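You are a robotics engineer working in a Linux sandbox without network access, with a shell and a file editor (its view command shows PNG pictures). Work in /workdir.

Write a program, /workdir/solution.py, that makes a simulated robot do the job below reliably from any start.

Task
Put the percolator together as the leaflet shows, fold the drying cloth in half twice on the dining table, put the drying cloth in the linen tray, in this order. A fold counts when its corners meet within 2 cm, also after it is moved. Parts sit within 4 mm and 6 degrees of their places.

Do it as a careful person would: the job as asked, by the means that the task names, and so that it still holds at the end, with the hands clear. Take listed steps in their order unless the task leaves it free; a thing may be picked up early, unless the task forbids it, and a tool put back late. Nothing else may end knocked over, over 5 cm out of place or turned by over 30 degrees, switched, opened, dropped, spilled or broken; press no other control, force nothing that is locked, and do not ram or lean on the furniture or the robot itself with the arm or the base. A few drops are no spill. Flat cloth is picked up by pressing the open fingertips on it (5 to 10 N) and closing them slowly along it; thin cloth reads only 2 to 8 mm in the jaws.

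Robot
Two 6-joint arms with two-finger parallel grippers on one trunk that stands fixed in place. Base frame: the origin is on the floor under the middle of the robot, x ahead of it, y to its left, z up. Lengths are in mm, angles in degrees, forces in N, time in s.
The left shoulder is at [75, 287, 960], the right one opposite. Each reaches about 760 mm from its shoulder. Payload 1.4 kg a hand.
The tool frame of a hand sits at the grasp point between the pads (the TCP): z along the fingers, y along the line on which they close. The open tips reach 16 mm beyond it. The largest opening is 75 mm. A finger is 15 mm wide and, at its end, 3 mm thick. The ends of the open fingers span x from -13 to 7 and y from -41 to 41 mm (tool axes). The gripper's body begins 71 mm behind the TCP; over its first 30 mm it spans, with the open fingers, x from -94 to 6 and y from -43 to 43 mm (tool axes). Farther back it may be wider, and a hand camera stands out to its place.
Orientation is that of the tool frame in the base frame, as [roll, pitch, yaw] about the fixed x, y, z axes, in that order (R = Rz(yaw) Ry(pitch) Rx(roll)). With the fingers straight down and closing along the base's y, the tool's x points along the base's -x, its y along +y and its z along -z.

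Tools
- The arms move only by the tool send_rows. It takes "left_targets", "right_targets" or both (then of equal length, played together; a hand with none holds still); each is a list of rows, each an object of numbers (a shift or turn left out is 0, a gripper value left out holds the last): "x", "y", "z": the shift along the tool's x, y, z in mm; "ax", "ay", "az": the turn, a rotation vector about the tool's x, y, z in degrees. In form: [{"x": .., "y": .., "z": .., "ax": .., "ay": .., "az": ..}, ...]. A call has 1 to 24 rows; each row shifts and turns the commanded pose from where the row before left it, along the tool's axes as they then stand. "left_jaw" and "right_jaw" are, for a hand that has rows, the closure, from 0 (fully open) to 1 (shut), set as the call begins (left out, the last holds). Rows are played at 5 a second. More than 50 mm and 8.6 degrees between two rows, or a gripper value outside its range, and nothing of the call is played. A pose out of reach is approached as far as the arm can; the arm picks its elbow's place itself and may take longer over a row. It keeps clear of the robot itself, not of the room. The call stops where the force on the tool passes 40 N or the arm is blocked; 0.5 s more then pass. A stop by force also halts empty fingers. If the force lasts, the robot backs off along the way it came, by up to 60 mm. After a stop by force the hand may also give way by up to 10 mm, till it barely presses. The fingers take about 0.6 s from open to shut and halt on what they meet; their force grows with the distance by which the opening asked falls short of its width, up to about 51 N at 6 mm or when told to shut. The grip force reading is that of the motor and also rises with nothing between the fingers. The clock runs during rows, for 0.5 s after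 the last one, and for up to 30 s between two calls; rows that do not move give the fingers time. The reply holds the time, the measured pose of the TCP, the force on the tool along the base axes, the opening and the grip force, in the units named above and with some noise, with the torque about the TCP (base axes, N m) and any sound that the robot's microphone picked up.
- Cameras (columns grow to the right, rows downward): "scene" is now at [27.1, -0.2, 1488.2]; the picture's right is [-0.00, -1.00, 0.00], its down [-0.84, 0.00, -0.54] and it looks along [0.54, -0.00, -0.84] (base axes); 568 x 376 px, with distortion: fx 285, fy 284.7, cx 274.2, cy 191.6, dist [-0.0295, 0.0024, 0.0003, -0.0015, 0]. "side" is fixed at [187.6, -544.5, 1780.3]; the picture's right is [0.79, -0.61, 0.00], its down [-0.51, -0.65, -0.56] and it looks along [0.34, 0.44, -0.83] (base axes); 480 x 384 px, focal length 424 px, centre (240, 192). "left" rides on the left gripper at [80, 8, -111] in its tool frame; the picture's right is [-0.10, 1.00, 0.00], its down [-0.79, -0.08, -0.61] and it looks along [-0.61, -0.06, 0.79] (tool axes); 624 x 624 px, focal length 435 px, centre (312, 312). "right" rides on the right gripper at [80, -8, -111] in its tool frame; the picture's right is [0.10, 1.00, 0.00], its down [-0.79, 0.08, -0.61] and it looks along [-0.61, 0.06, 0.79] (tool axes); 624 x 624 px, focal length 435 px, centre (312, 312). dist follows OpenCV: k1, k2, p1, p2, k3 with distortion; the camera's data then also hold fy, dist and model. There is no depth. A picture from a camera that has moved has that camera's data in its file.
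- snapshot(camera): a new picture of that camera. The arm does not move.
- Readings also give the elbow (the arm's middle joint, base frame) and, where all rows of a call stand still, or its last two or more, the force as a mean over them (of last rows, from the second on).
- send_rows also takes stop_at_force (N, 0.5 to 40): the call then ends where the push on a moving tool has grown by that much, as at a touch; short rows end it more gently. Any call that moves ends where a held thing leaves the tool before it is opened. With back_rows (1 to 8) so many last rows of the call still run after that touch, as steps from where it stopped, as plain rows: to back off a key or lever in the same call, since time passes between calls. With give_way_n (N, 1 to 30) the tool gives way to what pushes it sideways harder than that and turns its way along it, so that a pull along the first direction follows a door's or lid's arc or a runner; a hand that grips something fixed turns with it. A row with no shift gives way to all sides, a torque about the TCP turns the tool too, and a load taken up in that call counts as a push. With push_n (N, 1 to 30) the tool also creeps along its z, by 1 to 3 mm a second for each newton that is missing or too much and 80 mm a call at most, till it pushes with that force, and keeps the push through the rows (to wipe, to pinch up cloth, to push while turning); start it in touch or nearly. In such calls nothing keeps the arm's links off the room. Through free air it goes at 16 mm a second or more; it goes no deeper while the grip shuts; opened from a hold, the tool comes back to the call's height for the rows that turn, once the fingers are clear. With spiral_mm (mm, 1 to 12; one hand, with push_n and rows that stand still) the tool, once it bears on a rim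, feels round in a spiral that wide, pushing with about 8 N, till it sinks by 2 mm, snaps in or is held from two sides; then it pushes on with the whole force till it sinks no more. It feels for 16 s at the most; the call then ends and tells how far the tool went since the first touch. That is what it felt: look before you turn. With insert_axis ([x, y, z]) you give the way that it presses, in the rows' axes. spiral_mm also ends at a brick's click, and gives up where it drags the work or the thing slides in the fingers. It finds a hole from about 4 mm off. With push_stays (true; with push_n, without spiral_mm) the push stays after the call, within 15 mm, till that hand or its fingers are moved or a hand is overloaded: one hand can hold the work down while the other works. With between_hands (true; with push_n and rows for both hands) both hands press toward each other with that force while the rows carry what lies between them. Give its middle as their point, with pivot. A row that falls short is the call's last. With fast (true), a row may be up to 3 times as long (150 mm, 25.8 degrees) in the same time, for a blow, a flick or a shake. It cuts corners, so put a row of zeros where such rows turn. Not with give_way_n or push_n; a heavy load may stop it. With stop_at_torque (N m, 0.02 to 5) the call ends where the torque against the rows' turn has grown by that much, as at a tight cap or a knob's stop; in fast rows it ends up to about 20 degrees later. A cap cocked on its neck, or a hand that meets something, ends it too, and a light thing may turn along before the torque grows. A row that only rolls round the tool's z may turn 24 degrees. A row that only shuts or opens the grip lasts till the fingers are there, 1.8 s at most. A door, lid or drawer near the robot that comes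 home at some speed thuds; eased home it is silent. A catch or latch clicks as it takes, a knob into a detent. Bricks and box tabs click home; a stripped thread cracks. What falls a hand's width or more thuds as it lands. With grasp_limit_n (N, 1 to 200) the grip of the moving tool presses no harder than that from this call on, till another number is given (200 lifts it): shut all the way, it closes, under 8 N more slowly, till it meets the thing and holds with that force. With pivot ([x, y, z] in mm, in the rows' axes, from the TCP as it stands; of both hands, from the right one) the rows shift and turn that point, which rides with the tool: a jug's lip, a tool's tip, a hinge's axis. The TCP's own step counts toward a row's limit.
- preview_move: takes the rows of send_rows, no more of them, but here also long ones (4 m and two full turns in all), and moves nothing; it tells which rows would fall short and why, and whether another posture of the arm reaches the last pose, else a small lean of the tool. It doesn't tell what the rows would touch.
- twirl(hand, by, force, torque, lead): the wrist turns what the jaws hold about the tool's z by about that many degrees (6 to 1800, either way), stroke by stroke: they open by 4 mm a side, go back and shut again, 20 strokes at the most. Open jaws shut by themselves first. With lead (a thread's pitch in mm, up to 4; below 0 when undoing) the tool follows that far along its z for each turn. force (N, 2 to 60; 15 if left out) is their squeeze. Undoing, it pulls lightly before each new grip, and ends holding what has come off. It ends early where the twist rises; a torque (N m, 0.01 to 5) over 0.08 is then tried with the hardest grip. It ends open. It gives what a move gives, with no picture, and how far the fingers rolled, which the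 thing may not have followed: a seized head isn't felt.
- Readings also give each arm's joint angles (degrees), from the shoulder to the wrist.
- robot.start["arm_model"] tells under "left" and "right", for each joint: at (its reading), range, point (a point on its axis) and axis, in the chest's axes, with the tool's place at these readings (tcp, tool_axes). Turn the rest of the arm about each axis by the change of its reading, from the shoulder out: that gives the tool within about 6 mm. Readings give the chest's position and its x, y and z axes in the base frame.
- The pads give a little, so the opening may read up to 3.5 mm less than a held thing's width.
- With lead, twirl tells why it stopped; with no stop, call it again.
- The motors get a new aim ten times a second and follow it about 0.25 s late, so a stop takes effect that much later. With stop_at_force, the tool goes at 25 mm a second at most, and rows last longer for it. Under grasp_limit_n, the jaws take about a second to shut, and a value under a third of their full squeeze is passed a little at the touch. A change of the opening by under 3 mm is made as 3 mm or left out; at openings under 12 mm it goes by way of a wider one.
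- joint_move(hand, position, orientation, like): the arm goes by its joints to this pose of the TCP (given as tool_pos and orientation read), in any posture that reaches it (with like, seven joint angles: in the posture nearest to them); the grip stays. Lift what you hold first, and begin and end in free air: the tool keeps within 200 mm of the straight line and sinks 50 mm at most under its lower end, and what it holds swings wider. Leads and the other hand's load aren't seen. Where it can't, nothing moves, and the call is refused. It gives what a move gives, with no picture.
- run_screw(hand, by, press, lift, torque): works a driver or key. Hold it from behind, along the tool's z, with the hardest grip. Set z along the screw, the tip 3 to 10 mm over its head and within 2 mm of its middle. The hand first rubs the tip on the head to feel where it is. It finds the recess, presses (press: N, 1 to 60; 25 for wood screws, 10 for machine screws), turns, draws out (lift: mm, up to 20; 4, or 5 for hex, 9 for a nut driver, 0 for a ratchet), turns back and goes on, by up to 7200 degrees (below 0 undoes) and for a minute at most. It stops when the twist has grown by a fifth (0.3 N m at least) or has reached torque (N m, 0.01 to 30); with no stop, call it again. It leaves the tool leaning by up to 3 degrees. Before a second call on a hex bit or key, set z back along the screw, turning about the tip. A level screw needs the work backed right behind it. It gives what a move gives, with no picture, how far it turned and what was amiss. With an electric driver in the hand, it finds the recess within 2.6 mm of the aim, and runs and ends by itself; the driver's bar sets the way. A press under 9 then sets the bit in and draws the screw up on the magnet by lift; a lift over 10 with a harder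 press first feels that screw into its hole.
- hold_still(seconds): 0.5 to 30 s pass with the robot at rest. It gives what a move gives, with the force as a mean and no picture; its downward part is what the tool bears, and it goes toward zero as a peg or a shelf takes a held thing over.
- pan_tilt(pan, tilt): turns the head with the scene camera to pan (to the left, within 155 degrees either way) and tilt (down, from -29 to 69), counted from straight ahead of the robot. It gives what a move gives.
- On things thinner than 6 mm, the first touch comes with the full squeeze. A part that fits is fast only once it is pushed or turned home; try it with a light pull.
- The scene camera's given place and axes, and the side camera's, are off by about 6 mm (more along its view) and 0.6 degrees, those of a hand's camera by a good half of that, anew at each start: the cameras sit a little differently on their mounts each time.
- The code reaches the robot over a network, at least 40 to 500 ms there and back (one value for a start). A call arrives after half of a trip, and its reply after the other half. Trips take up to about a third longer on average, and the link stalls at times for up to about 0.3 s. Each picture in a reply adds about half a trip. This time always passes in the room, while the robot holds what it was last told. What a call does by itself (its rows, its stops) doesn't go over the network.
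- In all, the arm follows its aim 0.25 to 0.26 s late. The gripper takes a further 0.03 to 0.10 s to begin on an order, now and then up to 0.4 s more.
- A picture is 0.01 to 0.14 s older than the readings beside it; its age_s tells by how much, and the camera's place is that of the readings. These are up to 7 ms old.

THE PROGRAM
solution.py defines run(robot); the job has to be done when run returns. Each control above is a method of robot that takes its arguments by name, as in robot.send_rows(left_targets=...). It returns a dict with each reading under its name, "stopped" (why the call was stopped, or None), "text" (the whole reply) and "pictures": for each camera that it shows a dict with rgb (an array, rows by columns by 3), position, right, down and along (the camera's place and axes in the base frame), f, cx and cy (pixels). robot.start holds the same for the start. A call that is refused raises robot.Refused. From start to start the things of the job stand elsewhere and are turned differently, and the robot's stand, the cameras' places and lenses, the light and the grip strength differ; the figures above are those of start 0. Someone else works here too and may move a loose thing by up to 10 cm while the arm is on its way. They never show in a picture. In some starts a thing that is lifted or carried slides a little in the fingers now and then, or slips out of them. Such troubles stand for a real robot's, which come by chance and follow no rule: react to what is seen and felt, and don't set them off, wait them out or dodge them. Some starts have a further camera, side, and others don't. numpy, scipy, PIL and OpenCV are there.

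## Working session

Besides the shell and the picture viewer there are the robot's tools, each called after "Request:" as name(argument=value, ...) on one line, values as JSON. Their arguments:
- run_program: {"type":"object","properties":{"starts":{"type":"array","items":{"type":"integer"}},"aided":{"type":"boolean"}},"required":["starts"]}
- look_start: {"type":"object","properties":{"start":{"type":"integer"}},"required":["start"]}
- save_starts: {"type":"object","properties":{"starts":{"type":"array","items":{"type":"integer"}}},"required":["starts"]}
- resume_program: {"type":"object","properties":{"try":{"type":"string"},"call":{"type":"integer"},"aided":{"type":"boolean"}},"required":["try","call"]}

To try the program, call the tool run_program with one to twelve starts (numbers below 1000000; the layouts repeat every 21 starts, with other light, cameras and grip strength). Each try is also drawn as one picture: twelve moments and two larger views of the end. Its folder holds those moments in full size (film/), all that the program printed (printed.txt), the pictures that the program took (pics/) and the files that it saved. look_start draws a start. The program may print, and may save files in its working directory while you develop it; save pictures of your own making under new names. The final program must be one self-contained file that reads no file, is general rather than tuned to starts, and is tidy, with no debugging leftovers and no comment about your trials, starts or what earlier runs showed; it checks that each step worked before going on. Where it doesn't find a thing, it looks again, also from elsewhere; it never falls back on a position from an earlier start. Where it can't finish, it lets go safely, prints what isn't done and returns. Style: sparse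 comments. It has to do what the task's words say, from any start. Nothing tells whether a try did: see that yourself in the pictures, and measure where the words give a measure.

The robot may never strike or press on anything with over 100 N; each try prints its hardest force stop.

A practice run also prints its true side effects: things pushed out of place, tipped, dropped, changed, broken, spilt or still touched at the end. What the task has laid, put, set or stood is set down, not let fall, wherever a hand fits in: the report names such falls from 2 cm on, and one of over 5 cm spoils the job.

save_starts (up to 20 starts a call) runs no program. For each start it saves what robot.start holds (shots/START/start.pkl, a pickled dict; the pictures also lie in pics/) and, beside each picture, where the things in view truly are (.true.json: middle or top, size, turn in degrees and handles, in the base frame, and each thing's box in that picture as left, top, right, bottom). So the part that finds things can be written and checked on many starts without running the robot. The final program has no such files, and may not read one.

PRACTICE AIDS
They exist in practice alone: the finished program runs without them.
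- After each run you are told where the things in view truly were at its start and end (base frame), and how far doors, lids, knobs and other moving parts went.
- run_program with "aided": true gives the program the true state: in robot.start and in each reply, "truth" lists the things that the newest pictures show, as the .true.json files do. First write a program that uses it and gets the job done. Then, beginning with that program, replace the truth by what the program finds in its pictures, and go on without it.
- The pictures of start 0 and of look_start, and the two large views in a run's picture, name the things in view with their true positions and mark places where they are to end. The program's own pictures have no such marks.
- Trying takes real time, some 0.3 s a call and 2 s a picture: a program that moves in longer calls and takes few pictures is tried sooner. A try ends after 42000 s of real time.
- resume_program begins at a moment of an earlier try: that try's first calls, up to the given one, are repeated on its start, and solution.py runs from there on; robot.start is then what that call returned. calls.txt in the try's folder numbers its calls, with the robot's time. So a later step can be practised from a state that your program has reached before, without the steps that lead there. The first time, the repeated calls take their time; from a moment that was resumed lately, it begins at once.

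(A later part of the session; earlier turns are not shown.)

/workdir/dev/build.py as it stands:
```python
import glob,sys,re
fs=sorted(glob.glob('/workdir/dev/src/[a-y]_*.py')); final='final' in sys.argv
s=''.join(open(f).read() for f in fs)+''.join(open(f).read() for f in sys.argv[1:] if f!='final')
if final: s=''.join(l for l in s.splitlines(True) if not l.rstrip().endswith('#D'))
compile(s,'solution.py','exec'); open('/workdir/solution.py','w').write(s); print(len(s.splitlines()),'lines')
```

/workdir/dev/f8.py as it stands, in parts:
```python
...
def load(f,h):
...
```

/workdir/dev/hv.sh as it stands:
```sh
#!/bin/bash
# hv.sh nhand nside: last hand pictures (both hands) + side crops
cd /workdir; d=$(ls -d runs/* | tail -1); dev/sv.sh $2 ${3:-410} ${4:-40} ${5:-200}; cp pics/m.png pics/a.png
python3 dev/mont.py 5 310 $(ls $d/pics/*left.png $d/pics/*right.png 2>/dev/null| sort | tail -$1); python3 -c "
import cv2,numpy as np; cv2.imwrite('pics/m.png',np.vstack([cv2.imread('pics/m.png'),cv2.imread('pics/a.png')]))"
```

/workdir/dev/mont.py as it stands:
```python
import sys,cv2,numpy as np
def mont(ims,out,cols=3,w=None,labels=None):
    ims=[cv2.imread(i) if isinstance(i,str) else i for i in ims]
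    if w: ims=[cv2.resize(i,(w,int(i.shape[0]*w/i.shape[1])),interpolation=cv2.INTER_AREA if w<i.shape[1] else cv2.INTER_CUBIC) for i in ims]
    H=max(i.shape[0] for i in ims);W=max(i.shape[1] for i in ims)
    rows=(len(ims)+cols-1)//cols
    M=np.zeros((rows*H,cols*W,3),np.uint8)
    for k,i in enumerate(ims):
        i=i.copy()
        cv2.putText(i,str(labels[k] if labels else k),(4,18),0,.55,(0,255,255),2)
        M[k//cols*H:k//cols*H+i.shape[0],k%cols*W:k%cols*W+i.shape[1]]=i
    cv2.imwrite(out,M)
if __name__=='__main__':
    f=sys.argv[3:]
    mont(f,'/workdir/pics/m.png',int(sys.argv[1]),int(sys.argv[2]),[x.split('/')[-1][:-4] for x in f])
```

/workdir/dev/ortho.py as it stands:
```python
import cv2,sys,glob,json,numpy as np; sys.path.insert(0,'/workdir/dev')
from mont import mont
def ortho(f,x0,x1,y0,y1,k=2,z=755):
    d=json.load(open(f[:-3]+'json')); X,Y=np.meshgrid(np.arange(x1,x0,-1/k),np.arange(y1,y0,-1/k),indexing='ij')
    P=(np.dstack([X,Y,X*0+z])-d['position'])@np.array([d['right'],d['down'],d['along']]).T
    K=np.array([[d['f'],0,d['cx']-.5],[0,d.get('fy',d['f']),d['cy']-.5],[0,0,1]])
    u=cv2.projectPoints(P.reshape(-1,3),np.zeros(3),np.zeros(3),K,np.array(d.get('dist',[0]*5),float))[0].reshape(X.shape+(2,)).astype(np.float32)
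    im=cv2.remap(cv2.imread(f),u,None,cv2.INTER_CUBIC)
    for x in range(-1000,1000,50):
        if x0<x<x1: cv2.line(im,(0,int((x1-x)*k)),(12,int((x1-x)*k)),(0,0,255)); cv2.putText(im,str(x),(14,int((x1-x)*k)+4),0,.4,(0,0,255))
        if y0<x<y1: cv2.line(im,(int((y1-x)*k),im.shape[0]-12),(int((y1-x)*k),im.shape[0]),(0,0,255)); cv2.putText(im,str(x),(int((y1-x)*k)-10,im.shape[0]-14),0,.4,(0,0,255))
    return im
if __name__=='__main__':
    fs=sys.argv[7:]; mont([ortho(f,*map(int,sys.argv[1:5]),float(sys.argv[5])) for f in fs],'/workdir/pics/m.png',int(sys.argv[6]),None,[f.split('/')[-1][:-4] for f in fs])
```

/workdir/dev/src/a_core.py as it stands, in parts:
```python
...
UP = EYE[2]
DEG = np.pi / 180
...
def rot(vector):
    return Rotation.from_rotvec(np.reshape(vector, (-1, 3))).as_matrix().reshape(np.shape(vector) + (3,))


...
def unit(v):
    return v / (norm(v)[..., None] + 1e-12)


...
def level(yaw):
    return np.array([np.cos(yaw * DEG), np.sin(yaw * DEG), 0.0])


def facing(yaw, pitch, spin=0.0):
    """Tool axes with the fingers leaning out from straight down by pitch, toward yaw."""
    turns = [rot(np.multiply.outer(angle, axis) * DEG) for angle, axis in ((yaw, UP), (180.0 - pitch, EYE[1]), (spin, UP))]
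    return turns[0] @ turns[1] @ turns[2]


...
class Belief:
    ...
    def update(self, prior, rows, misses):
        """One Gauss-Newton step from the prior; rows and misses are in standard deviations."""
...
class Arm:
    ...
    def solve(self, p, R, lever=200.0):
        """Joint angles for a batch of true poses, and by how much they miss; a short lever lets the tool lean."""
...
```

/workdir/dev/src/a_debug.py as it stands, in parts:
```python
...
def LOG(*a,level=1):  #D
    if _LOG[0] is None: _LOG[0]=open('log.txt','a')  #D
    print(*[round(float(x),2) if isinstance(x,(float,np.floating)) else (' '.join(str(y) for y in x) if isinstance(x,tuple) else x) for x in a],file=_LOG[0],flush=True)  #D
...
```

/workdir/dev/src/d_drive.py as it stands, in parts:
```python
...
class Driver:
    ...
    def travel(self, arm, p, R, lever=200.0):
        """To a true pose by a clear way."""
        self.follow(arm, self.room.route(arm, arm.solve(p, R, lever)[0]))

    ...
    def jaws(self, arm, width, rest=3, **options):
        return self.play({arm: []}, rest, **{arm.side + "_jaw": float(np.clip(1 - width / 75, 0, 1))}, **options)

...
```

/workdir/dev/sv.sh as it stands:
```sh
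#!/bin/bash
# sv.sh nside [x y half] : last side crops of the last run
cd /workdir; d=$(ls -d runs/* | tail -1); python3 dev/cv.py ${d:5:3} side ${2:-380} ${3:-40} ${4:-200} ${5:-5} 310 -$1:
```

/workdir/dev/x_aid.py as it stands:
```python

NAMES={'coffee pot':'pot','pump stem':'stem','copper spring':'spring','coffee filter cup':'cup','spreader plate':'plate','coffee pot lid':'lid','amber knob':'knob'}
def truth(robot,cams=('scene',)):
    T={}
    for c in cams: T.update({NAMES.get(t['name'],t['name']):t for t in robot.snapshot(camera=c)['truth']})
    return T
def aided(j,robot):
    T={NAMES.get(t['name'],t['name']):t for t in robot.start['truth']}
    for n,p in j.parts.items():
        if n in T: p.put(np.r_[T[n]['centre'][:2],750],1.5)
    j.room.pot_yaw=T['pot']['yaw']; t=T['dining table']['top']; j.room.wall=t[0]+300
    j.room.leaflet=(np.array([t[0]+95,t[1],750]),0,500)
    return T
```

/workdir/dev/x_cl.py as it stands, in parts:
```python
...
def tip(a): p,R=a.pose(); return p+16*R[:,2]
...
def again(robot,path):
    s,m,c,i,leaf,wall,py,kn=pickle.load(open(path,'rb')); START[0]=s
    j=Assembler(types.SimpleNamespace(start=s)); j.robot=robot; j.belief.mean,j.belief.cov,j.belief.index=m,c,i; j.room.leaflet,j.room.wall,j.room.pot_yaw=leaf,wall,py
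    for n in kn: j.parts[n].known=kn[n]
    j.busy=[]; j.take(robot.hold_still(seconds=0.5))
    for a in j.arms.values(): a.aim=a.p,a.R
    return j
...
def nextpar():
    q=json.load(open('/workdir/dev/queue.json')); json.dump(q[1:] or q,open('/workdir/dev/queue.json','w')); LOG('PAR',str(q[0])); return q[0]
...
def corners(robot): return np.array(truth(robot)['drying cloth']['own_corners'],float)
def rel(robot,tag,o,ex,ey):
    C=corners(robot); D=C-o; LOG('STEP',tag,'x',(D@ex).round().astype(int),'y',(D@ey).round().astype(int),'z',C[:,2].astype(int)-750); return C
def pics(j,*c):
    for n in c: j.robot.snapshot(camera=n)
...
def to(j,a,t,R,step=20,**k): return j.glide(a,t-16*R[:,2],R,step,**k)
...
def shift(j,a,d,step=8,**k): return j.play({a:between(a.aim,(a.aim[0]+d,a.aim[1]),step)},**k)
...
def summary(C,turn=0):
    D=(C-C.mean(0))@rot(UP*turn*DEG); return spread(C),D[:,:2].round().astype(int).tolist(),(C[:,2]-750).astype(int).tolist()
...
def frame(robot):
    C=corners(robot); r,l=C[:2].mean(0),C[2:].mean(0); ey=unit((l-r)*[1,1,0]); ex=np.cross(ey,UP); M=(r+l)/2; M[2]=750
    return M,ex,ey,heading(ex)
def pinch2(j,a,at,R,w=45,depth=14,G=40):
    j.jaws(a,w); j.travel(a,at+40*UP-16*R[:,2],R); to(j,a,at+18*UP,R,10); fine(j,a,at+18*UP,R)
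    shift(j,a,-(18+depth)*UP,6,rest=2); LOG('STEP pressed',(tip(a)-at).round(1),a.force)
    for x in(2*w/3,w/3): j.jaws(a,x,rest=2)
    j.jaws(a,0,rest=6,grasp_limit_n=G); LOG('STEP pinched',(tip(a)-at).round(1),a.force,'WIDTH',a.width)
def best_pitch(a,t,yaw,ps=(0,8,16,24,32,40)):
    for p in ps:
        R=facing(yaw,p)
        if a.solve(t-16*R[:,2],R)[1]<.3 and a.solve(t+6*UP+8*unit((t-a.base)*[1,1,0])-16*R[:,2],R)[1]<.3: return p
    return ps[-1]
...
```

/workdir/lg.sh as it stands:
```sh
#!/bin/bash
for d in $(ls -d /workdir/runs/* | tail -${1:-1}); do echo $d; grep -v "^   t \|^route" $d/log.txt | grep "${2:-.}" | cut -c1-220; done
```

```bash
cd /workdir && ./lg.sh 1 "SHORT\|PAR\|STEP\|RESULT"; dev/hv.sh 5 5 400 20 220
```

```text
/workdir/runs/053_start2
PAR {}
STEP start x [-3  3  5 -5] y [-204 -197  203  198] z [3 1 1 2]
STEP pressed [-1.3  1.2  2.3] [-1.1 -0.4  6. ]
STEP pinched [ 3.  -1.4  3.5] [ 2.  -2.3  5.3] WIDTH 3.3
STEP K x [16 21 24 15] y [-188 -183  182  175] z [3 1 1 2]
STEP K rolled x [14 20 29 20] y [-183 -178  176  169] z [3 1 1 2]
STEP edge [13.76 19.95 17.45] -3.95
STEP pressed [5.6 1.9 1. ] [-2.  -0.7  3.7]
STEP necked [8.7 3.4 1.2] [-0.7 -0.3  3.4] WIDTH 3.9
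STEP neck x [-11  -4  18   3] y [-144 -143  163  139] z [2 1 1 1]
STEP tips [127.45  -4.11   0.  ] [34.86 -0.51  0.  ]
STEP 0.0 0.0 60.0 3.6 3.9 98.0 0.0 1.0 x [-46 -38 -23 -37] y [-138 -136  152  129] z [3 1 1 1]
STEP -54.0 0.0 190.0 3.6 3.9 94.0 -2.0 0.0 x [-37 -26 -15 -38] y [ 4  4 20 19] z [34 32 14 43]
STEP -54.0 -72.0 190.0 3.6 3.9 94.0 -5.0 5.0 x [-35 -21 -10 -33] y [-7  4 16 19] z [34 31 14 41]
STEP -27.0 -7.0 150.0 3.6 3.9 94.0 -1.0 1.0 x [-39 -30 -17 -39] y [-17 -15 -28   2] z [2 1 1 9]
STEP -1.0 58.0 80.0 3.6 3.9 94.0 -4.0 -0.0 x [-43 -34 -19 -42] y [ -98  -94 -105  -64] z [1 1 1 1]
SHORT right hand out of reach, approached as far as the arm can: row 4 (row 4: the arm can't take that pose from this posture; short by 3.0 mm and 0.0 degrees)
STEP 28.0 127.0 12.0 3.6 3.9 96.0 -1.0 -4.0 x [-49 -39 -24 -47] y [-139 -136 -147 -106] z [1 1 1 1]
SHORT right hand out of reach, approached as far as the arm can: row 2 (row 2: the arm can't take that pose from this posture; short by 13.0 mm and 0.0 degrees)
RESULT 46 [[-8, -8], [0, -4], [15, -14], [-8, 26]] [1, 1, 1, 1]
```

View /workdir/pics/m.png

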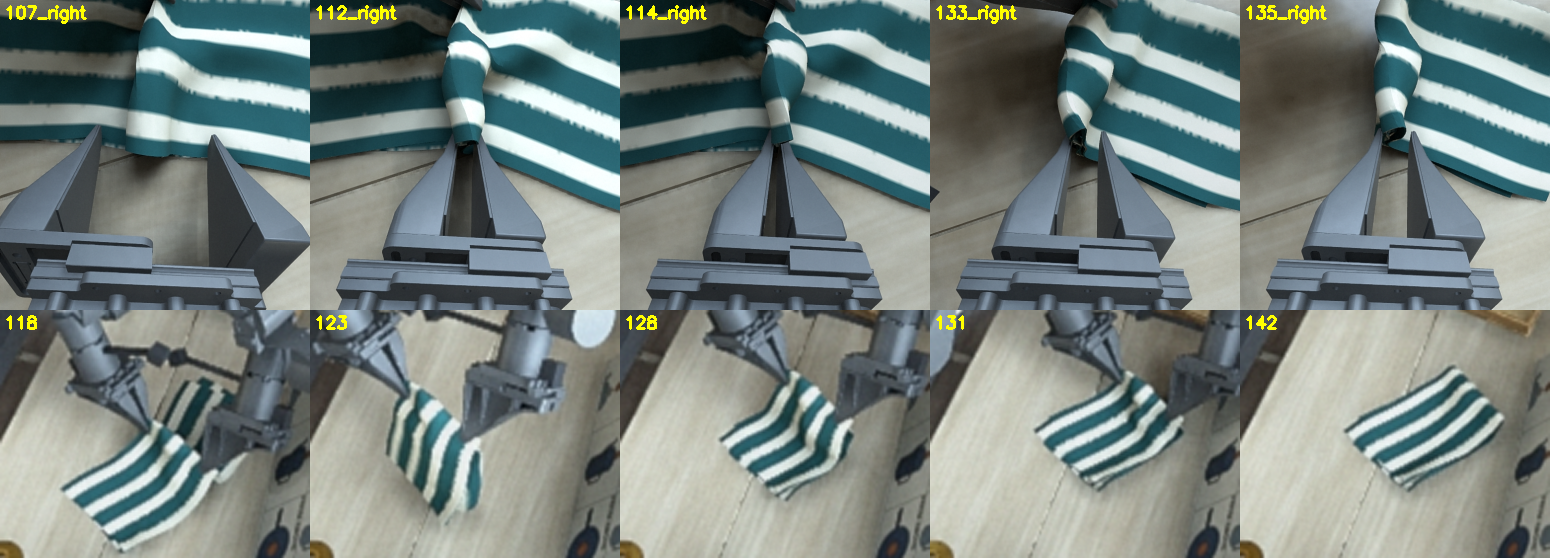

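```bash
cd /workdir
cat > dev/x13.py <<'E'
def crel(robot,tag,turn=0):
    C=corners(robot); t=truth(robot)['drying cloth']; LOG('STEP',tag,*summary(C,turn),C.mean(0).round(),t.get('lies_open'),t.get('top_z')); return C
def run(robot):
    j=again(robot,'/workdir/runs/041_start2/square.pkl'); L,Rr=j.left,j.right; P=nextpar()
    C=crel(robot,'start'); t=truth(robot)['drying cloth']; LOG('STEP',str({k:v for k,v in t.items() if k not in('own_corners',)})); pics(j,'side')
    j.travel(L,np.array([400,100,930.]),facing(-20,0)); pics(j,'left')
E
echo '[{}]' > dev/queue.json; python3 dev/build.py dev/x_aid.py dev/x_cl.py dev/x13.py
```

```text
1109 lines
```

Request:
resume_program(try="041_start2", call=124, aided=true)

```text
start 2: the program ran to its end; ended at 161 s after 7 calls; force stops 0; side effects: none; picture: runs/054_start2/film.png
truly, at the start (base frame, mm): coffee pot middle [456.0, -267.0, 807.0], turned -1.0 degrees; pump stem middle [338.0, -400.0, 815.0], turned 165.0 degrees; copper spring middle [645.0, -360.0, 760.0], turned 36.0 degrees; coffee filter cup middle [234.0, -426.0, 770.0], turned -76.0 degrees; spreader plate middle [266.0, -219.0, 757.0], turned 1.0 degrees; coffee pot lid middle [470.0, -401.0, 773.0], turned -155.0 degrees; amber knob middle [236.0, -337.0, 765.0], turned 2.0 degrees; drying cloth middle [375.0, 41.0, 751.0], its own corners [[226.0, -164.0, 751.0], [508.0, -166.0, 751.0], [517.0, 237.0, 751.0], [235.0, 239.0, 751.0]], 100% lying open; dining table top [471.0, 30.0, 750.0], turned -90.0 degrees; linen tray top [417.0, 411.0, 757.0], turned -99.0 degrees; leaflet middle [666.0, 38.0, 883.0], turned -87.0 degrees
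truly, at the end (base frame, mm): coffee pot middle [456.0, -267.0, 807.0], turned -1.0 degrees; pump stem middle [338.0, -400.0, 815.0], turned 165.0 degrees; copper spring middle [645.0, -360.0, 760.0], turned 36.0 degrees; coffee filter cup middle [234.0, -426.0, 770.0], turned -76.0 degrees; spreader plate middle [266.0, -219.0, 757.0], turned 1.0 degrees; coffee pot lid middle [470.0, -401.0, 773.0], turned -155.0 degrees; amber knob middle [236.0, -337.0, 765.0], turned 2.0 degrees; drying cloth middle [421.0, 85.0, 756.0], its own corners [[342.0, -18.0, 753.0], [347.0, -14.0, 751.0], [344.0, 9.0, 752.0], [334.0, 23.0, 751.0]], 28% lying open; dining table top [471.0, 30.0, 750.0], turned -90.0 degrees; linen tray top [417.0, 411.0, 757.0], turned -99.0 degrees; leaflet middle [666.0, 38.0, 883.0], turned -87.0 degrees; linen tray middle [417.0, 411.0, 765.0], turned -99.0 degrees
```

```bash
cd /workdir && grep STEP runs/054*/log.txt; d=runs/054_start2; python3 dev/ortho.py 280 560 -60 240 755 2 $(ls $d/pics/*left.png | tail -1) $(ls $d/pics/*side.png | tail -1)
```

```text
STEP start 42 [[0, -18], [5, -14], [2, 9], [-8, 23]] [3, 1, 2, 1] [342.   0. 752.] 0.28 777.0
STEP {'name': 'drying cloth', 'centre': [421.0, 85.0, 756.0], 'corners': [[374.0, 190.0, 768.0], [342.0, -18.0, 753.0], [476.0, -24.0, 777.0], [506.0, 168.0, 763.0]], 'top_z': 777.0, 'lies_open': 0.28}Traceback (most recent call last):
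  File "/workdir/dev/ortho.py", line 14, in <module>
    fs=sys.argv[7:]; mont([ortho(f,*map(int,sys.argv[1:5]),float(sys.argv[5])) for f in fs],'/workdir/pics/m.png',int(sys.argv[6]),None,[f.split('/')[-1][:-4] for f in fs])
                           ~~~~~^^^^^^^^^^^^^^^^^^^^^^^^^^^^^^^^^^^^^^^^^^^^^^
  File "/workdir/dev/ortho.py", line 4, in ortho
    d=json.load(open(f[:-3]+'json')); X,Y=np.meshgrid(np.arange(x1,x0,-1/k),np.arange(y1,y0,-1/k),indexing='ij')
                                          ~~~~~~~~~~~^^^^^^^^^^^^^^^^^^^^^^^^^^^^^^^^^^^^^^^^^^^^^^^^^^^^^^^^^^^
    output = tuple(x.copy() for x in output)
    output = tuple(x.copy() for x in output)
                   ~~~~~~^^
numpy._core._exceptions._ArrayMemoryError: Unable to allocate 357. GiB for an array with shape (211400, 226500) and data type float64
```

View /workdir/pics/m.png

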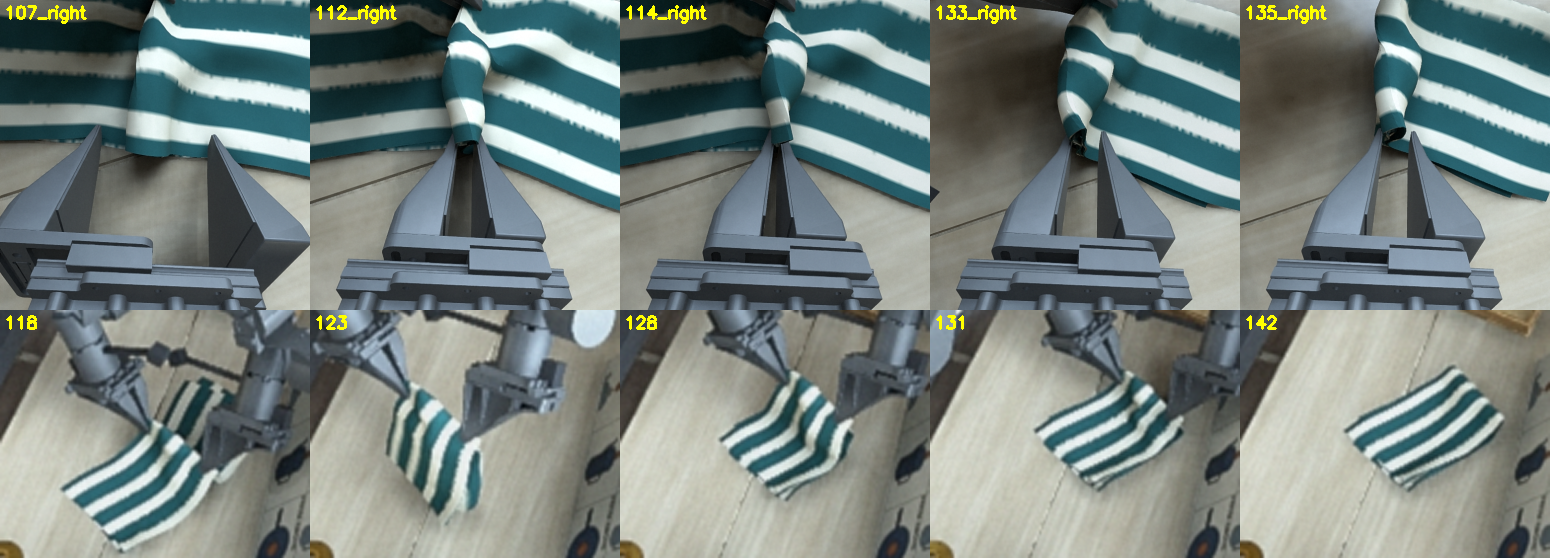

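```bash
cd /workdir && cat > dev/x13.py <<'E'
def crel(robot,tag,turn=0):
    t=truth(robot)['drying cloth']; C=np.array(t['own_corners'],float); LOG('STEP',tag,*summary(C,turn),C.mean(0).round(),t.get('lies_open'),t.get('top_z')); return C
def reach(j,a,t,yaw,step=30,lean=0):
    R=facing(yaw,0); out=unit((t-a.base)*[1,1,0])
    for p in range(0,61,5):
        Q=rot(np.cross(out,UP)*p*DEG)@R
        if a.solve(t+8*out-16*Q[:,2],Q)[1]<.3: break
    return to(j,a,t,Q,step)
def run(robot):
    j=again(robot,'/workdir/runs/041_start2/square.pkl'); L,Rr=j.left,j.right; P=nextpar()
    crel(robot,'start'); V=lambda x,y,z=0: np.array([x,y,750.+z]); T=V(417,411); tx=level(-9); ty=level(81)
    if P['m']=='C':
        pinch2(j,L,V(484,148,6),facing(-9,5),70,depth=18); crel(robot,'pinched'); pics(j,'left','side'); t=tip(L)
        reach(j,L,t+120*UP,-9); reach(j,L,V(420,200,270),-9); crel(robot,'hang'); pics(j,'side')
        d=level(136); A=T+8*UP-125*d; reach(j,L,A+275*UP,81); crel(robot,'hang'); pics(j,'side')
        for s,h in((15,225),(90,150),(255,14)): reach(j,L,A+s*d+h*UP,81); crel(robot,(s,h))
    if P['m']=='mid':
        pinch2(j,L,V(440,158,6),facing(-9,0),74,depth=18); crel(robot,'pinched'); pics(j,'left','side'); t=tip(L)
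        reach(j,L,t+120*UP,-9); reach(j,L,V(420,200,240),-9); crel(robot,'hang'); pics(j,'side')
        A=T+8*UP+105*tx; reach(j,L,A+225*UP,81); crel(robot,'hang'); pics(j,'side')
        for s,h in((10,170),(75,110),(205,14)): reach(j,L,A-s*tx+h*UP,81); crel(robot,(s,h))
    if P['m']=='corner':
        pinch2(j,L,V(364,24,0),facing(42,0),74,depth=14); crel(robot,'pinched'); pics(j,'left','side'); t=tip(L)
        reach(j,L,t+120*UP+V(50,50,-750),42); reach(j,L,V(420,200,260),42); crel(robot,'hang'); pics(j,'side')
        d=level(206); A=T+8*UP-125*d; reach(j,L,A+265*UP,26); crel(robot,'hang'); pics(j,'side')
        for s,h in((15,205),(90,135),(235,14)): reach(j,L,A+s*d+h*UP,26); crel(robot,(s,h))
    j.jaws(L,25,rest=5); shift(j,L,70*UP,15); reach(j,L,T+170*UP,-9); pics(j,'left','side'); crel(robot,'RESULT')
E
echo '[{"m":"C"},{"m":"mid"},{"m":"corner"}]' > dev/queue.json; python3 dev/build.py dev/x_aid.py dev/x_cl.py dev/x13.py
cat > dev/mv.py <<'E'
import cv2,sys,glob,json,numpy as np; sys.path.insert(0,'/workdir/dev')
from mont import mont
# mv.py nruns cols size [x y half]: all hand pictures + side crops of the last runs
def crop(f,x,y,h):
    d=json.load(open(f[:-3]+'json')); P=(np.array([x,y,790])-d['position'])@np.array([d['right'],d['down'],d['along']]).T; u=P[:2]/P[2]*d['f']+[d['cx'],d['cy']]; r=h/P[2]*d['f']
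    return cv2.getRectSubPix(cv2.imread(f),(int(2*r),int(2*r)),tuple(map(float,u)))
n,c,s=map(int,sys.argv[1:4]); xyh=list(map(float,sys.argv[4:7])) or [400,40,220]; last=int(sys.argv[7]) if len(sys.argv)>7 else 99
ims,names=[],[]
for d in sorted(glob.glob('/workdir/runs/*'))[-n:]:
    for f in sorted(f for k in('left','right','side') for f in glob.glob(d+f'/pics/*{k}.png') if not f.split('/')[-1].startswith('000'))[-last:]:
        ims.append(cv2.resize(crop(f,*xyh) if 'side' in f else cv2.imread(f),(s,s),interpolation=cv2.INTER_AREA if 'side' not in f else cv2.INTER_CUBIC)); names.append(d.split('/')[-1][:3]+' '+f.split('/')[-1][:5])
mont(ims,'/workdir/pics/m.png',c,s,names)
E
```

```text
1130 lines
```

Request:
resume_program(try="041_start2", call=124, aided=true)

```text
start 2: the program ran to its end; ended at 197 s after 35 calls; force stops 0; side effects: none; picture: runs/055_start2/film.png
truly, at the start (base frame, mm): coffee pot middle [456.0, -267.0, 807.0], turned -1.0 degrees; pump stem middle [338.0, -400.0, 815.0], turned 165.0 degrees; copper spring middle [645.0, -360.0, 760.0], turned 36.0 degrees; coffee filter cup middle [234.0, -426.0, 770.0], turned -76.0 degrees; spreader plate middle [266.0, -219.0, 757.0], turned 1.0 degrees; coffee pot lid middle [470.0, -401.0, 773.0], turned -155.0 degrees; amber knob middle [236.0, -337.0, 765.0], turned 2.0 degrees; drying cloth middle [375.0, 41.0, 751.0], its own corners [[226.0, -164.0, 751.0], [508.0, -166.0, 751.0], [517.0, 237.0, 751.0], [235.0, 239.0, 751.0]], 100% lying open; dining table top [471.0, 30.0, 750.0], turned -90.0 degrees; linen tray top [417.0, 411.0, 757.0], turned -99.0 degrees; leaflet middle [666.0, 38.0, 883.0], turned -87.0 degrees
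truly, at the end (base frame, mm): coffee pot middle [456.0, -267.0, 807.0], turned -1.0 degrees; pump stem middle [338.0, -400.0, 815.0], turned 165.0 degrees; copper spring middle [645.0, -360.0, 760.0], turned 36.0 degrees; coffee filter cup middle [234.0, -426.0, 770.0], turned -76.0 degrees; spreader plate middle [266.0, -219.0, 757.0], turned 1.0 degrees; coffee pot lid middle [470.0, -401.0, 773.0], turned -155.0 degrees; amber knob middle [236.0, -337.0, 765.0], turned 2.0 degrees; drying cloth middle [366.0, 440.0, 767.0], its own corners [[456.0, 355.0, 761.0], [455.0, 362.0, 758.0], [436.0, 359.0, 758.0], [379.0, 343.0, 758.0]], 27% lying open; dining table top [471.0, 30.0, 750.0], turned -90.0 degrees; linen tray top [417.0, 411.0, 757.0], turned -99.0 degrees; linen tray middle [417.0, 411.0, 765.0], turned -99.0 degrees
```

Request:
resume_program(try="041_start2", call=124, aided=true)

```text
start 2: the program ran to its end; ended at 195 s after 33 calls; force stops 0; side effects: none; picture: runs/056_start2/film.png
truly, at the start (base frame, mm): coffee pot middle [456.0, -267.0, 807.0], turned -1.0 degrees; pump stem middle [338.0, -400.0, 815.0], turned 165.0 degrees; copper spring middle [645.0, -360.0, 760.0], turned 36.0 degrees; coffee filter cup middle [234.0, -426.0, 770.0], turned -76.0 degrees; spreader plate middle [266.0, -219.0, 757.0], turned 1.0 degrees; coffee pot lid middle [470.0, -401.0, 773.0], turned -155.0 degrees; amber knob middle [236.0, -337.0, 765.0], turned 2.0 degrees; drying cloth middle [375.0, 41.0, 751.0], its own corners [[226.0, -164.0, 751.0], [508.0, -166.0, 751.0], [517.0, 237.0, 751.0], [235.0, 239.0, 751.0]], 100% lying open; dining table top [471.0, 30.0, 750.0], turned -90.0 degrees; linen tray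 top [417.0, 411.0, 757.0], turned -99.0 degrees; leaflet middle [666.0, 38.0, 883.0], turned -87.0 degrees
truly, at the end (base frame, mm): coffee pot middle [456.0, -267.0, 807.0], turned -1.0 degrees; pump stem middle [338.0, -400.0, 815.0], turned 165.0 degrees; copper spring middle [645.0, -360.0, 760.0], turned 36.0 degrees; coffee filter cup middle [234.0, -426.0, 770.0], turned -76.0 degrees; spreader plate middle [266.0, -219.0, 757.0], turned 1.0 degrees; coffee pot lid middle [470.0, -401.0, 773.0], turned -155.0 degrees; amber knob middle [236.0, -337.0, 765.0], turned 2.0 degrees; drying cloth middle [378.0, 408.0, 765.0], its own corners [[462.0, 318.0, 761.0], [475.0, 341.0, 759.0], [455.0, 330.0, 760.0], [451.0, 333.0, 758.0]], 25% lying open; dining table top [471.0, 30.0, 750.0], turned -90.0 degrees; linen tray top [417.0, 411.0, 757.0], turned -99.0 degrees; linen tray middle [417.0, 411.0, 765.0], turned -99.0 degrees
```

Request:
resume_program(try="041_start2", call=124, aided=true)

```text
start 2: the program ran to its end; ended at 193 s after 32 calls; force stops 0; side effects: none; picture: runs/057_start2/film.png
truly, at the start (base frame, mm): coffee pot middle [456.0, -267.0, 807.0], turned -1.0 degrees; pump stem middle [338.0, -400.0, 815.0], turned 165.0 degrees; copper spring middle [645.0, -360.0, 760.0], turned 36.0 degrees; coffee filter cup middle [234.0, -426.0, 770.0], turned -76.0 degrees; spreader plate middle [266.0, -219.0, 757.0], turned 1.0 degrees; coffee pot lid middle [470.0, -401.0, 773.0], turned -155.0 degrees; amber knob middle [236.0, -337.0, 765.0], turned 2.0 degrees; drying cloth middle [375.0, 41.0, 751.0], its own corners [[226.0, -164.0, 751.0], [508.0, -166.0, 751.0], [517.0, 237.0, 751.0], [235.0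, 239.0, 751.0]], 100% lying open; dining table top [471.0, 30.0, 750.0], turned -90.0 degrees; linen tray top [417.0, 411.0, 757.0], turned -99.0 degrees; leaflet middle [666.0, 38.0, 883.0], turned -87.0 degrees
truly, at the end (base frame, mm): coffee pot middle [456.0, -267.0, 807.0], turned -1.0 degrees; pump stem middle [338.0, -400.0, 815.0], turned 165.0 degrees; copper spring middle [645.0, -360.0, 760.0], turned 36.0 degrees; coffee filter cup middle [234.0, -426.0, 770.0], turned -76.0 degrees; spreader plate middle [266.0, -219.0, 757.0], turned 1.0 degrees; coffee pot lid middle [470.0, -401.0, 773.0], turned -155.0 degrees; amber knob middle [236.0, -337.0, 765.0], turned 2.0 degrees; drying cloth middle [386.0, 405.0, 767.0], its own corners [[274.0, 356.0, 786.0], [282.0, 368.0, 780.0], [291.0, 388.0, 772.0], [284.0, 379.0, 759.0]], 24% lying open; dining table top [471.0, 30.0, 750.0], turned -90.0 degrees; linen tray top [417.0, 411.0, 757.0], turned -99.0 degrees; linen tray middle [417.0, 411.0, 765.0], turned -99.0 degrees
```

```bash
cd /workdir && ./lg.sh 3 "SHORT\|PAR\|STEP\|RESULT"; python3 dev/mv.py 3 6 255 430 270 280
```

```text
/workdir/runs/055_start2
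PAR {'m': 'C'}
STEP start 42 [[0, -18], [5, -14], [2, 9], [-8, 23]] [3, 1, 2, 1] [342.   0. 752.] 0.28 777.0
STEP pressed [ 0.6 -0.4 -0.3] [-1.4  0.2  6.3]
STEP pinched [ 2.9 -6.1  0. ] [ 0.  -0.2  6.8] WIDTH 7.2
STEP pinched 41 [[5, -14], [7, -14], [0, 8], [-12, 22]] [3, 1, 2, 1] [356.   8. 752.] 0.23 806.0
STEP hang 61 [[-13, -14], [-5, -18], [-7, 0], [26, 32]] [96, 96, 104, 90] [347. 212. 846.] 0.1 1048.0
STEP hang 58 [[6, -16], [16, -12], [-2, -6], [-20, 34]] [120, 119, 125, 107] [478. 250. 868.] 0.11 1062.0
STEP 15 225 70 [[7, -14], [21, -14], [5, -3], [-32, 31]] [71, 71, 76, 64] [467. 267. 820.] 0.1 1014.0
STEP 90 150 85 [[11, -16], [29, -17], [3, 5], [-43, 28]] [4, 7, 32, 8] [430. 305. 763.] 0.1 943.0
STEP 255 14 81 [[26, -3], [24, 5], [4, 5], [-55, -8]] [9, 8, 8, 8] [429. 350. 758.] 0.24 807.0
STEP RESULT 78 [[24, 0], [24, 7], [4, 4], [-52, -12]] [11, 8, 8, 8] [432. 355. 759.] 0.27 812.0
/workdir/runs/056_start2
PAR {'m': 'mid'}
STEP start 42 [[0, -18], [5, -14], [2, 9], [-8, 23]] [3, 1, 2, 1] [342.   0. 752.] 0.28 777.0
STEP pressed [ 1.3 -0.4 -1.6] [-1.   2.   7.6]
STEP pinched [ 3.1 -6.4 -1. ] [ 1.5 -0.8  7.2] WIDTH 4.5
STEP pinched 36 [[-2, -10], [8, -14], [2, 6], [-9, 18]] [3, 1, 2, 1] [347.  14. 752.] 0.23 787.0
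STEP hang 32 [[-11, -10], [9, -13], [-3, 8], [6, 16]] [78, 72, 83, 70] [393. 196. 826.] 0.08 1027.0
STEP hang 32 [[7, -13], [14, 8], [-7, -2], [-15, 7]] [73, 66, 78, 60] [519. 355. 819.] 0.08 1016.0
STEP 10 170 40 [[9, -14], [14, 8], [0, -2], [-22, 9]] [20, 11, 24, 9] [507. 344. 766.] 0.08 960.0
STEP 75 110 44 [[5, -16], [22, 8], [-4, -1], [-22, 8]] [10, 8, 8, 8] [504. 329. 758.] 0.15 898.0
STEP 205 14 27 [[0, -12], [14, 11], [-6, -1], [-10, 2]] [11, 9, 10, 8] [460. 331. 760.] 0.22 807.0
STEP RESULT 26 [[1, -12], [14, 10], [-6, 0], [-10, 2]] [11, 9, 10, 8] [461. 330. 760.] 0.25 796.0
/workdir/runs/057_start2
PAR {'m': 'corner'}
STEP start 42 [[0, -18], [5, -14], [2, 9], [-8, 23]] [3, 1, 2, 1] [342.   0. 752.] 0.28 777.0
STEP pressed [ 3.4 -2.2  2.8] [-1.2  2.   7.9]
STEP pinched [ 11.5 -12.6   3.3] [-0.2  0.1  6.2] WIDTH 5.4
STEP pinched 29 [[-1, -12], [-4, -2], [4, 10], [1, 6]] [27, 21, 20, 4] [354. -12. 768.] 0.22 784.0
STEP hang 33 [[-9, -8], [-1, -4], [4, 8], [7, 4]] [274, 261, 270, 248] [ 399.  180. 1013.] 0.13 1038.0
STEP hang 34 [[-14, -8], [-1, -3], [3, 4], [13, 6]] [270, 262, 276, 255] [ 503.  451. 1016.] 0.12 1065.0
STEP 15 205 34 [[-13, -8], [-1, -2], [4, 4], [11, 6]] [218, 207, 220, 197] [489. 446. 960.] 0.13 1001.0
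STEP 90 135 34 [[-10, -6], [-2, -3], [6, 6], [6, 4]] [164, 150, 159, 136] [424. 412. 902.] 0.14 923.0
STEP 235 14 34 [[-9, -7], [-2, -4], [7, 5], [5, 7]] [45, 31, 40, 17] [291. 350. 783.] 0.21 804.0
STEP RESULT 39 [[-9, -17], [-1, -5], [8, 15], [1, 6]] [36, 30, 22, 9] [283. 373. 774.] 0.24 797.0
```

View /workdir/pics/m.png

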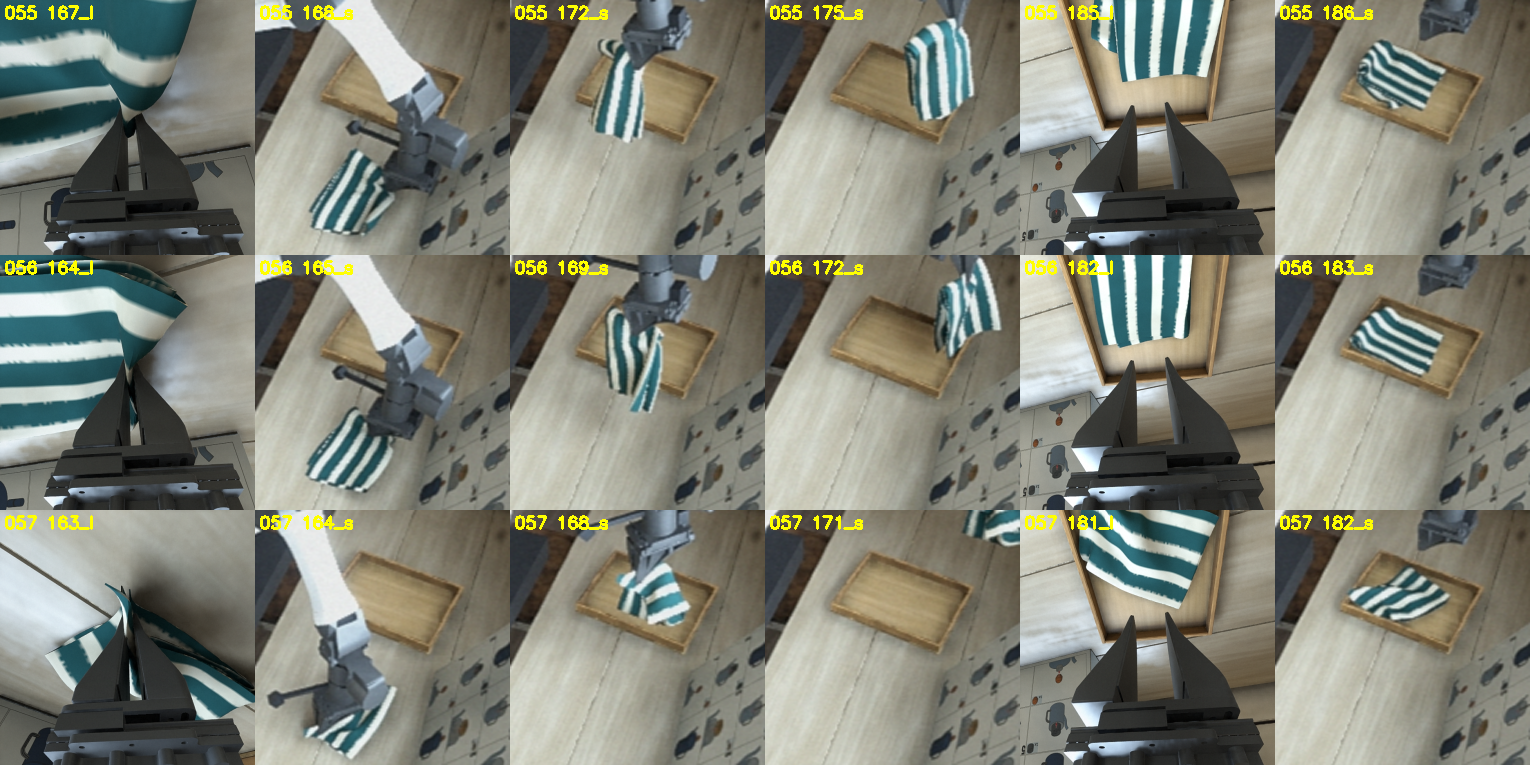

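```bash
cd /workdir
sed -n '1,10p' dev/x13.py | sed -n '1,8p' >> dev/x_cl.py; tail -9 dev/x_cl.py | cut -c1-80
cat > dev/x14.py <<'E'
def run(robot):
    j=again(robot,'/workdir/runs/038_start2/strip.pkl'); L,Rr=j.left,j.right; P=dict(kx=118,w=62,p=0,H=265); P.update(nextpar())
    M,ex,ey,yaw=frame(robot); V=lambda x,y,z=0: np.array([x,y,750.+z])
    pinch2(j,L,M+P['kx']*ex+3*UP,facing(yaw,5),P['w'],depth=16); K=np.r_[tip(L)[:2],750]; rel(robot,'K',M,ex,ey); pics(j,'left')
    def go(t,p):
        to(j,L,t,facing(yaw,max(p,best_pitch(L,t,yaw)))); rel(robot,(*(t-K).round(),L.width),tip(L),ex,ey)
    go(K+60*UP-10*ex,0); pics(j,'left'); go(K+130*UP-40*ex,0); pics(j,'side'); go(K+P['H']*UP-100*ex,0); pics(j,'side')
    A=V(390,-40); go(A+P['H']*UP,0); pics(j,'side')
    for s,h in((10,215),(80,145),(250,12)): go(A+s*ey+h*UP,0)
    j.jaws(L,22,rest=5); shift(j,L,60*UP,15); reach(j,L,V(430,100,190),-20); pics(j,'left','side'); crel(robot,'RESULT')
E
echo '[{},{"w":74,"kx":105}]' > dev/queue.json; python3 dev/build.py dev/x_aid.py dev/x_cl.py dev/x14.py
```

```text
    return Z@ex,Z@ey
def crel(robot,tag,turn=0):
    t=truth(robot)['drying cloth']; C=np.array(t['own_corners'],float); LOG('STE
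def reach(j,a,t,yaw,step=30,lean=0):
    R=facing(yaw,0); out=unit((t-a.base)*[1,1,0])
    for p in range(0,61,5):
        Q=rot(np.cross(out,UP)*p*DEG)@R
        if a.solve(t+8*out-16*Q[:,2],Q)[1]<.3: break
    return to(j,a,t,Q,step)
1121 lines
```

Request:
resume_program(try="038_start2", call=56, aided=true)

```text
start 2: the program ran to its end; ended at 117 s after 36 calls; force stops 0; side effects: none; picture: runs/058_start2/film.png
truly, at the start (base frame, mm): coffee pot middle [456.0, -267.0, 807.0], turned -1.0 degrees; pump stem middle [338.0, -400.0, 815.0], turned 165.0 degrees; copper spring middle [645.0, -360.0, 760.0], turned 36.0 degrees; coffee filter cup middle [234.0, -426.0, 770.0], turned -76.0 degrees; spreader plate middle [266.0, -219.0, 757.0], turned 1.0 degrees; coffee pot lid middle [470.0, -401.0, 773.0], turned -155.0 degrees; amber knob middle [236.0, -337.0, 765.0], turned 2.0 degrees; drying cloth middle [375.0, 41.0, 751.0], its own corners [[226.0, -164.0, 751.0], [508.0, -166.0, 751.0], [517.0, 237.0, 751.0], [235.0, 239.0, 751.0]], 100% lying open; dining table top [471.0, 30.0, 750.0], turned -90.0 degrees; linen tray top [417.0, 411.0, 757.0], turned -99.0 degrees; leaflet middle [666.0, 38.0, 883.0], turned -87.0 degrees
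truly, at the end (base frame, mm): coffee pot middle [456.0, -267.0, 807.0], turned -1.0 degrees; pump stem middle [338.0, -400.0, 815.0], turned 165.0 degrees; copper spring middle [645.0, -360.0, 760.0], turned 36.0 degrees; coffee filter cup middle [234.0, -426.0, 770.0], turned -76.0 degrees; spreader plate middle [266.0, -219.0, 757.0], turned 1.0 degrees; coffee pot lid middle [470.0, -401.0, 773.0], turned -155.0 degrees; amber knob middle [236.0, -337.0, 765.0], turned 2.0 degrees; drying cloth middle [380.0, 124.0, 756.0], its own corners [[334.0, 5.0, 752.0], [337.0, 13.0, 751.0], [403.0, 10.0, 751.0], [364.0, 45.0, 751.0]], 29% lying open; dining table top [471.0, 30.0, 750.0], turned -90.0 degrees; leaflet middle [666.0, 38.0, 883.0], turned -87.0 degrees; linen tray middle [417.0, 411.0, 765.0], turned -99.0 degrees
```

Request:
resume_program(try="038_start2", call=56, aided=true)

```text
start 2: the program ran to its end; ended at 120 s after 39 calls; force stops 0; side effects: none; picture: runs/059_start2/film.png
truly, at the start (base frame, mm): coffee pot middle [456.0, -267.0, 807.0], turned -1.0 degrees; pump stem middle [338.0, -400.0, 815.0], turned 165.0 degrees; copper spring middle [645.0, -360.0, 760.0], turned 36.0 degrees; coffee filter cup middle [234.0, -426.0, 770.0], turned -76.0 degrees; spreader plate middle [266.0, -219.0, 757.0], turned 1.0 degrees; coffee pot lid middle [470.0, -401.0, 773.0], turned -155.0 degrees; amber knob middle [236.0, -337.0, 765.0], turned 2.0 degrees; drying cloth middle [375.0, 41.0, 751.0], its own corners [[226.0, -164.0, 751.0], [508.0, -166.0, 751.0], [517.0, 237.0, 751.0], [235.0, 239.0, 751.0]], 100% lying open; dining table top [471.0, 30.0, 750.0], turned -90.0 degrees; linen tray top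 [417.0, 411.0, 757.0], turned -99.0 degrees; leaflet middle [666.0, 38.0, 883.0], turned -87.0 degrees
truly, at the end (base frame, mm): coffee pot middle [456.0, -267.0, 807.0], turned -1.0 degrees; pump stem middle [338.0, -400.0, 815.0], turned 165.0 degrees; copper spring middle [645.0, -360.0, 760.0], turned 36.0 degrees; coffee filter cup middle [234.0, -426.0, 770.0], turned -76.0 degrees; spreader plate middle [266.0, -219.0, 757.0], turned 1.0 degrees; coffee pot lid middle [470.0, -401.0, 773.0], turned -155.0 degrees; amber knob middle [236.0, -337.0, 765.0], turned 2.0 degrees; drying cloth middle [380.0, 130.0, 756.0], its own corners [[287.0, 33.0, 752.0], [302.0, 30.0, 751.0], [397.0, 12.0, 751.0], [358.0, 34.0, 751.0]], 31% lying open; dining table top [471.0, 30.0, 750.0], turned -90.0 degrees; leaflet middle [666.0, 38.0, 883.0], turned -87.0 degrees; linen tray middle [417.0, 411.0, 765.0], turned -99.0 degrees
```

```bash
cd /workdir && ./lg.sh 2 "SHORT\|PAR\|STEP\|RESULT"; python3 dev/mv.py 2 7 220 380 20 260
```

```text
/workdir/runs/058_start2
PAR {}
STEP pressed [-0.6  0.4  1.5] [-0.9  0.4  7. ]
STEP pinched [ 1.3 -1.9  1.7] [-1.5  0.5  5.6] WIDTH 3.9
STEP K x [17 19 21 16] y [-190 -184  183  179] z [3 1 1 2]
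STEP -10.0 0.0 60.0 3.9 x [-90 -88 -86 -90] y [-187 -182  184  179] z [3 1 1 2]
STEP -40.0 1.0 130.0 3.9 x [-64 -62 -41 -46] y [-122 -117  123  120] z [3 1 1 2]
STEP -100.0 3.0 265.0 3.9 x [-40 -43  18 -17] y [-7 -1  1 15] z [58 57 52 53]
STEP -81.0 -76.0 265.0 3.9 x [-25 -20  39   5] y [-4  3  6 20] z [58 57 60 57]
STEP -81.0 -66.0 215.0 3.9 x [-52 -44  14 -21] y [-17  -9   2  16] z [13 11  6  7]
STEP -79.0 4.0 145.0 3.9 x [-75 -61  10 -38] y [-79 -77 -65 -40] z [2 1 1 1]
STEP -74.0 174.0 12.0 3.9 x [-59 -56  10 -30] y [-203 -196 -199 -165] z [2 1 1 1]
STEP RESULT 69 [[-26, -13], [-22, -5], [44, -8], [4, 27]] [2, 1, 1, 1] [360.  18. 751.] 0.29 779.0
/workdir/runs/059_start2
PAR {'w': 74, 'kx': 105}
STEP pressed [ 1.6 -1.   1.9] [ 0.6 -1.   6.7]
STEP pinched [ 2.7 -1.7  2.1] [-1.2  0.8  5. ] WIDTH 3.3
STEP K x [16 18 59 55] y [-188 -183  190  185] z [3 1 1 2]
STEP -10.0 0.0 60.0 3.3 x [-79 -77 -40 -45] y [-183 -177  187  182] z [3 1 1 2]
STEP -40.0 1.0 130.0 3.3 x [-70 -68 -31 -36] y [-117 -112  124  119] z [3 1 1 2]
STEP -100.0 3.0 265.0 3.0 x [-79 -62  22  -8] y [-12  -7   5   7] z [75 68 53 63]
STEP -69.0 -76.0 265.0 3.0 x [-38 -17  63  34] y [-4 -1 11  7] z [64 62 67 71]
STEP -69.0 -66.0 215.0 3.0 x [-61 -41  41  10] y [-22 -19  -4  -6] z [22 17 12 20]
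STEP -67.0 4.0 145.0 3.0 x [-97 -81  27 -23] y [-46 -55 -65 -54] z [1 1 1 1]
STEP -62.0 174.0 12.0 3.3 x [-108  -92    3  -37] y [-176 -179 -194 -173] z [1 1 1 1]
STEP RESULT 112 [[-49, 6], [-34, 3], [61, -15], [22, 7]] [2, 1, 1, 1] [336.  27. 751.] 0.31 781.0
```

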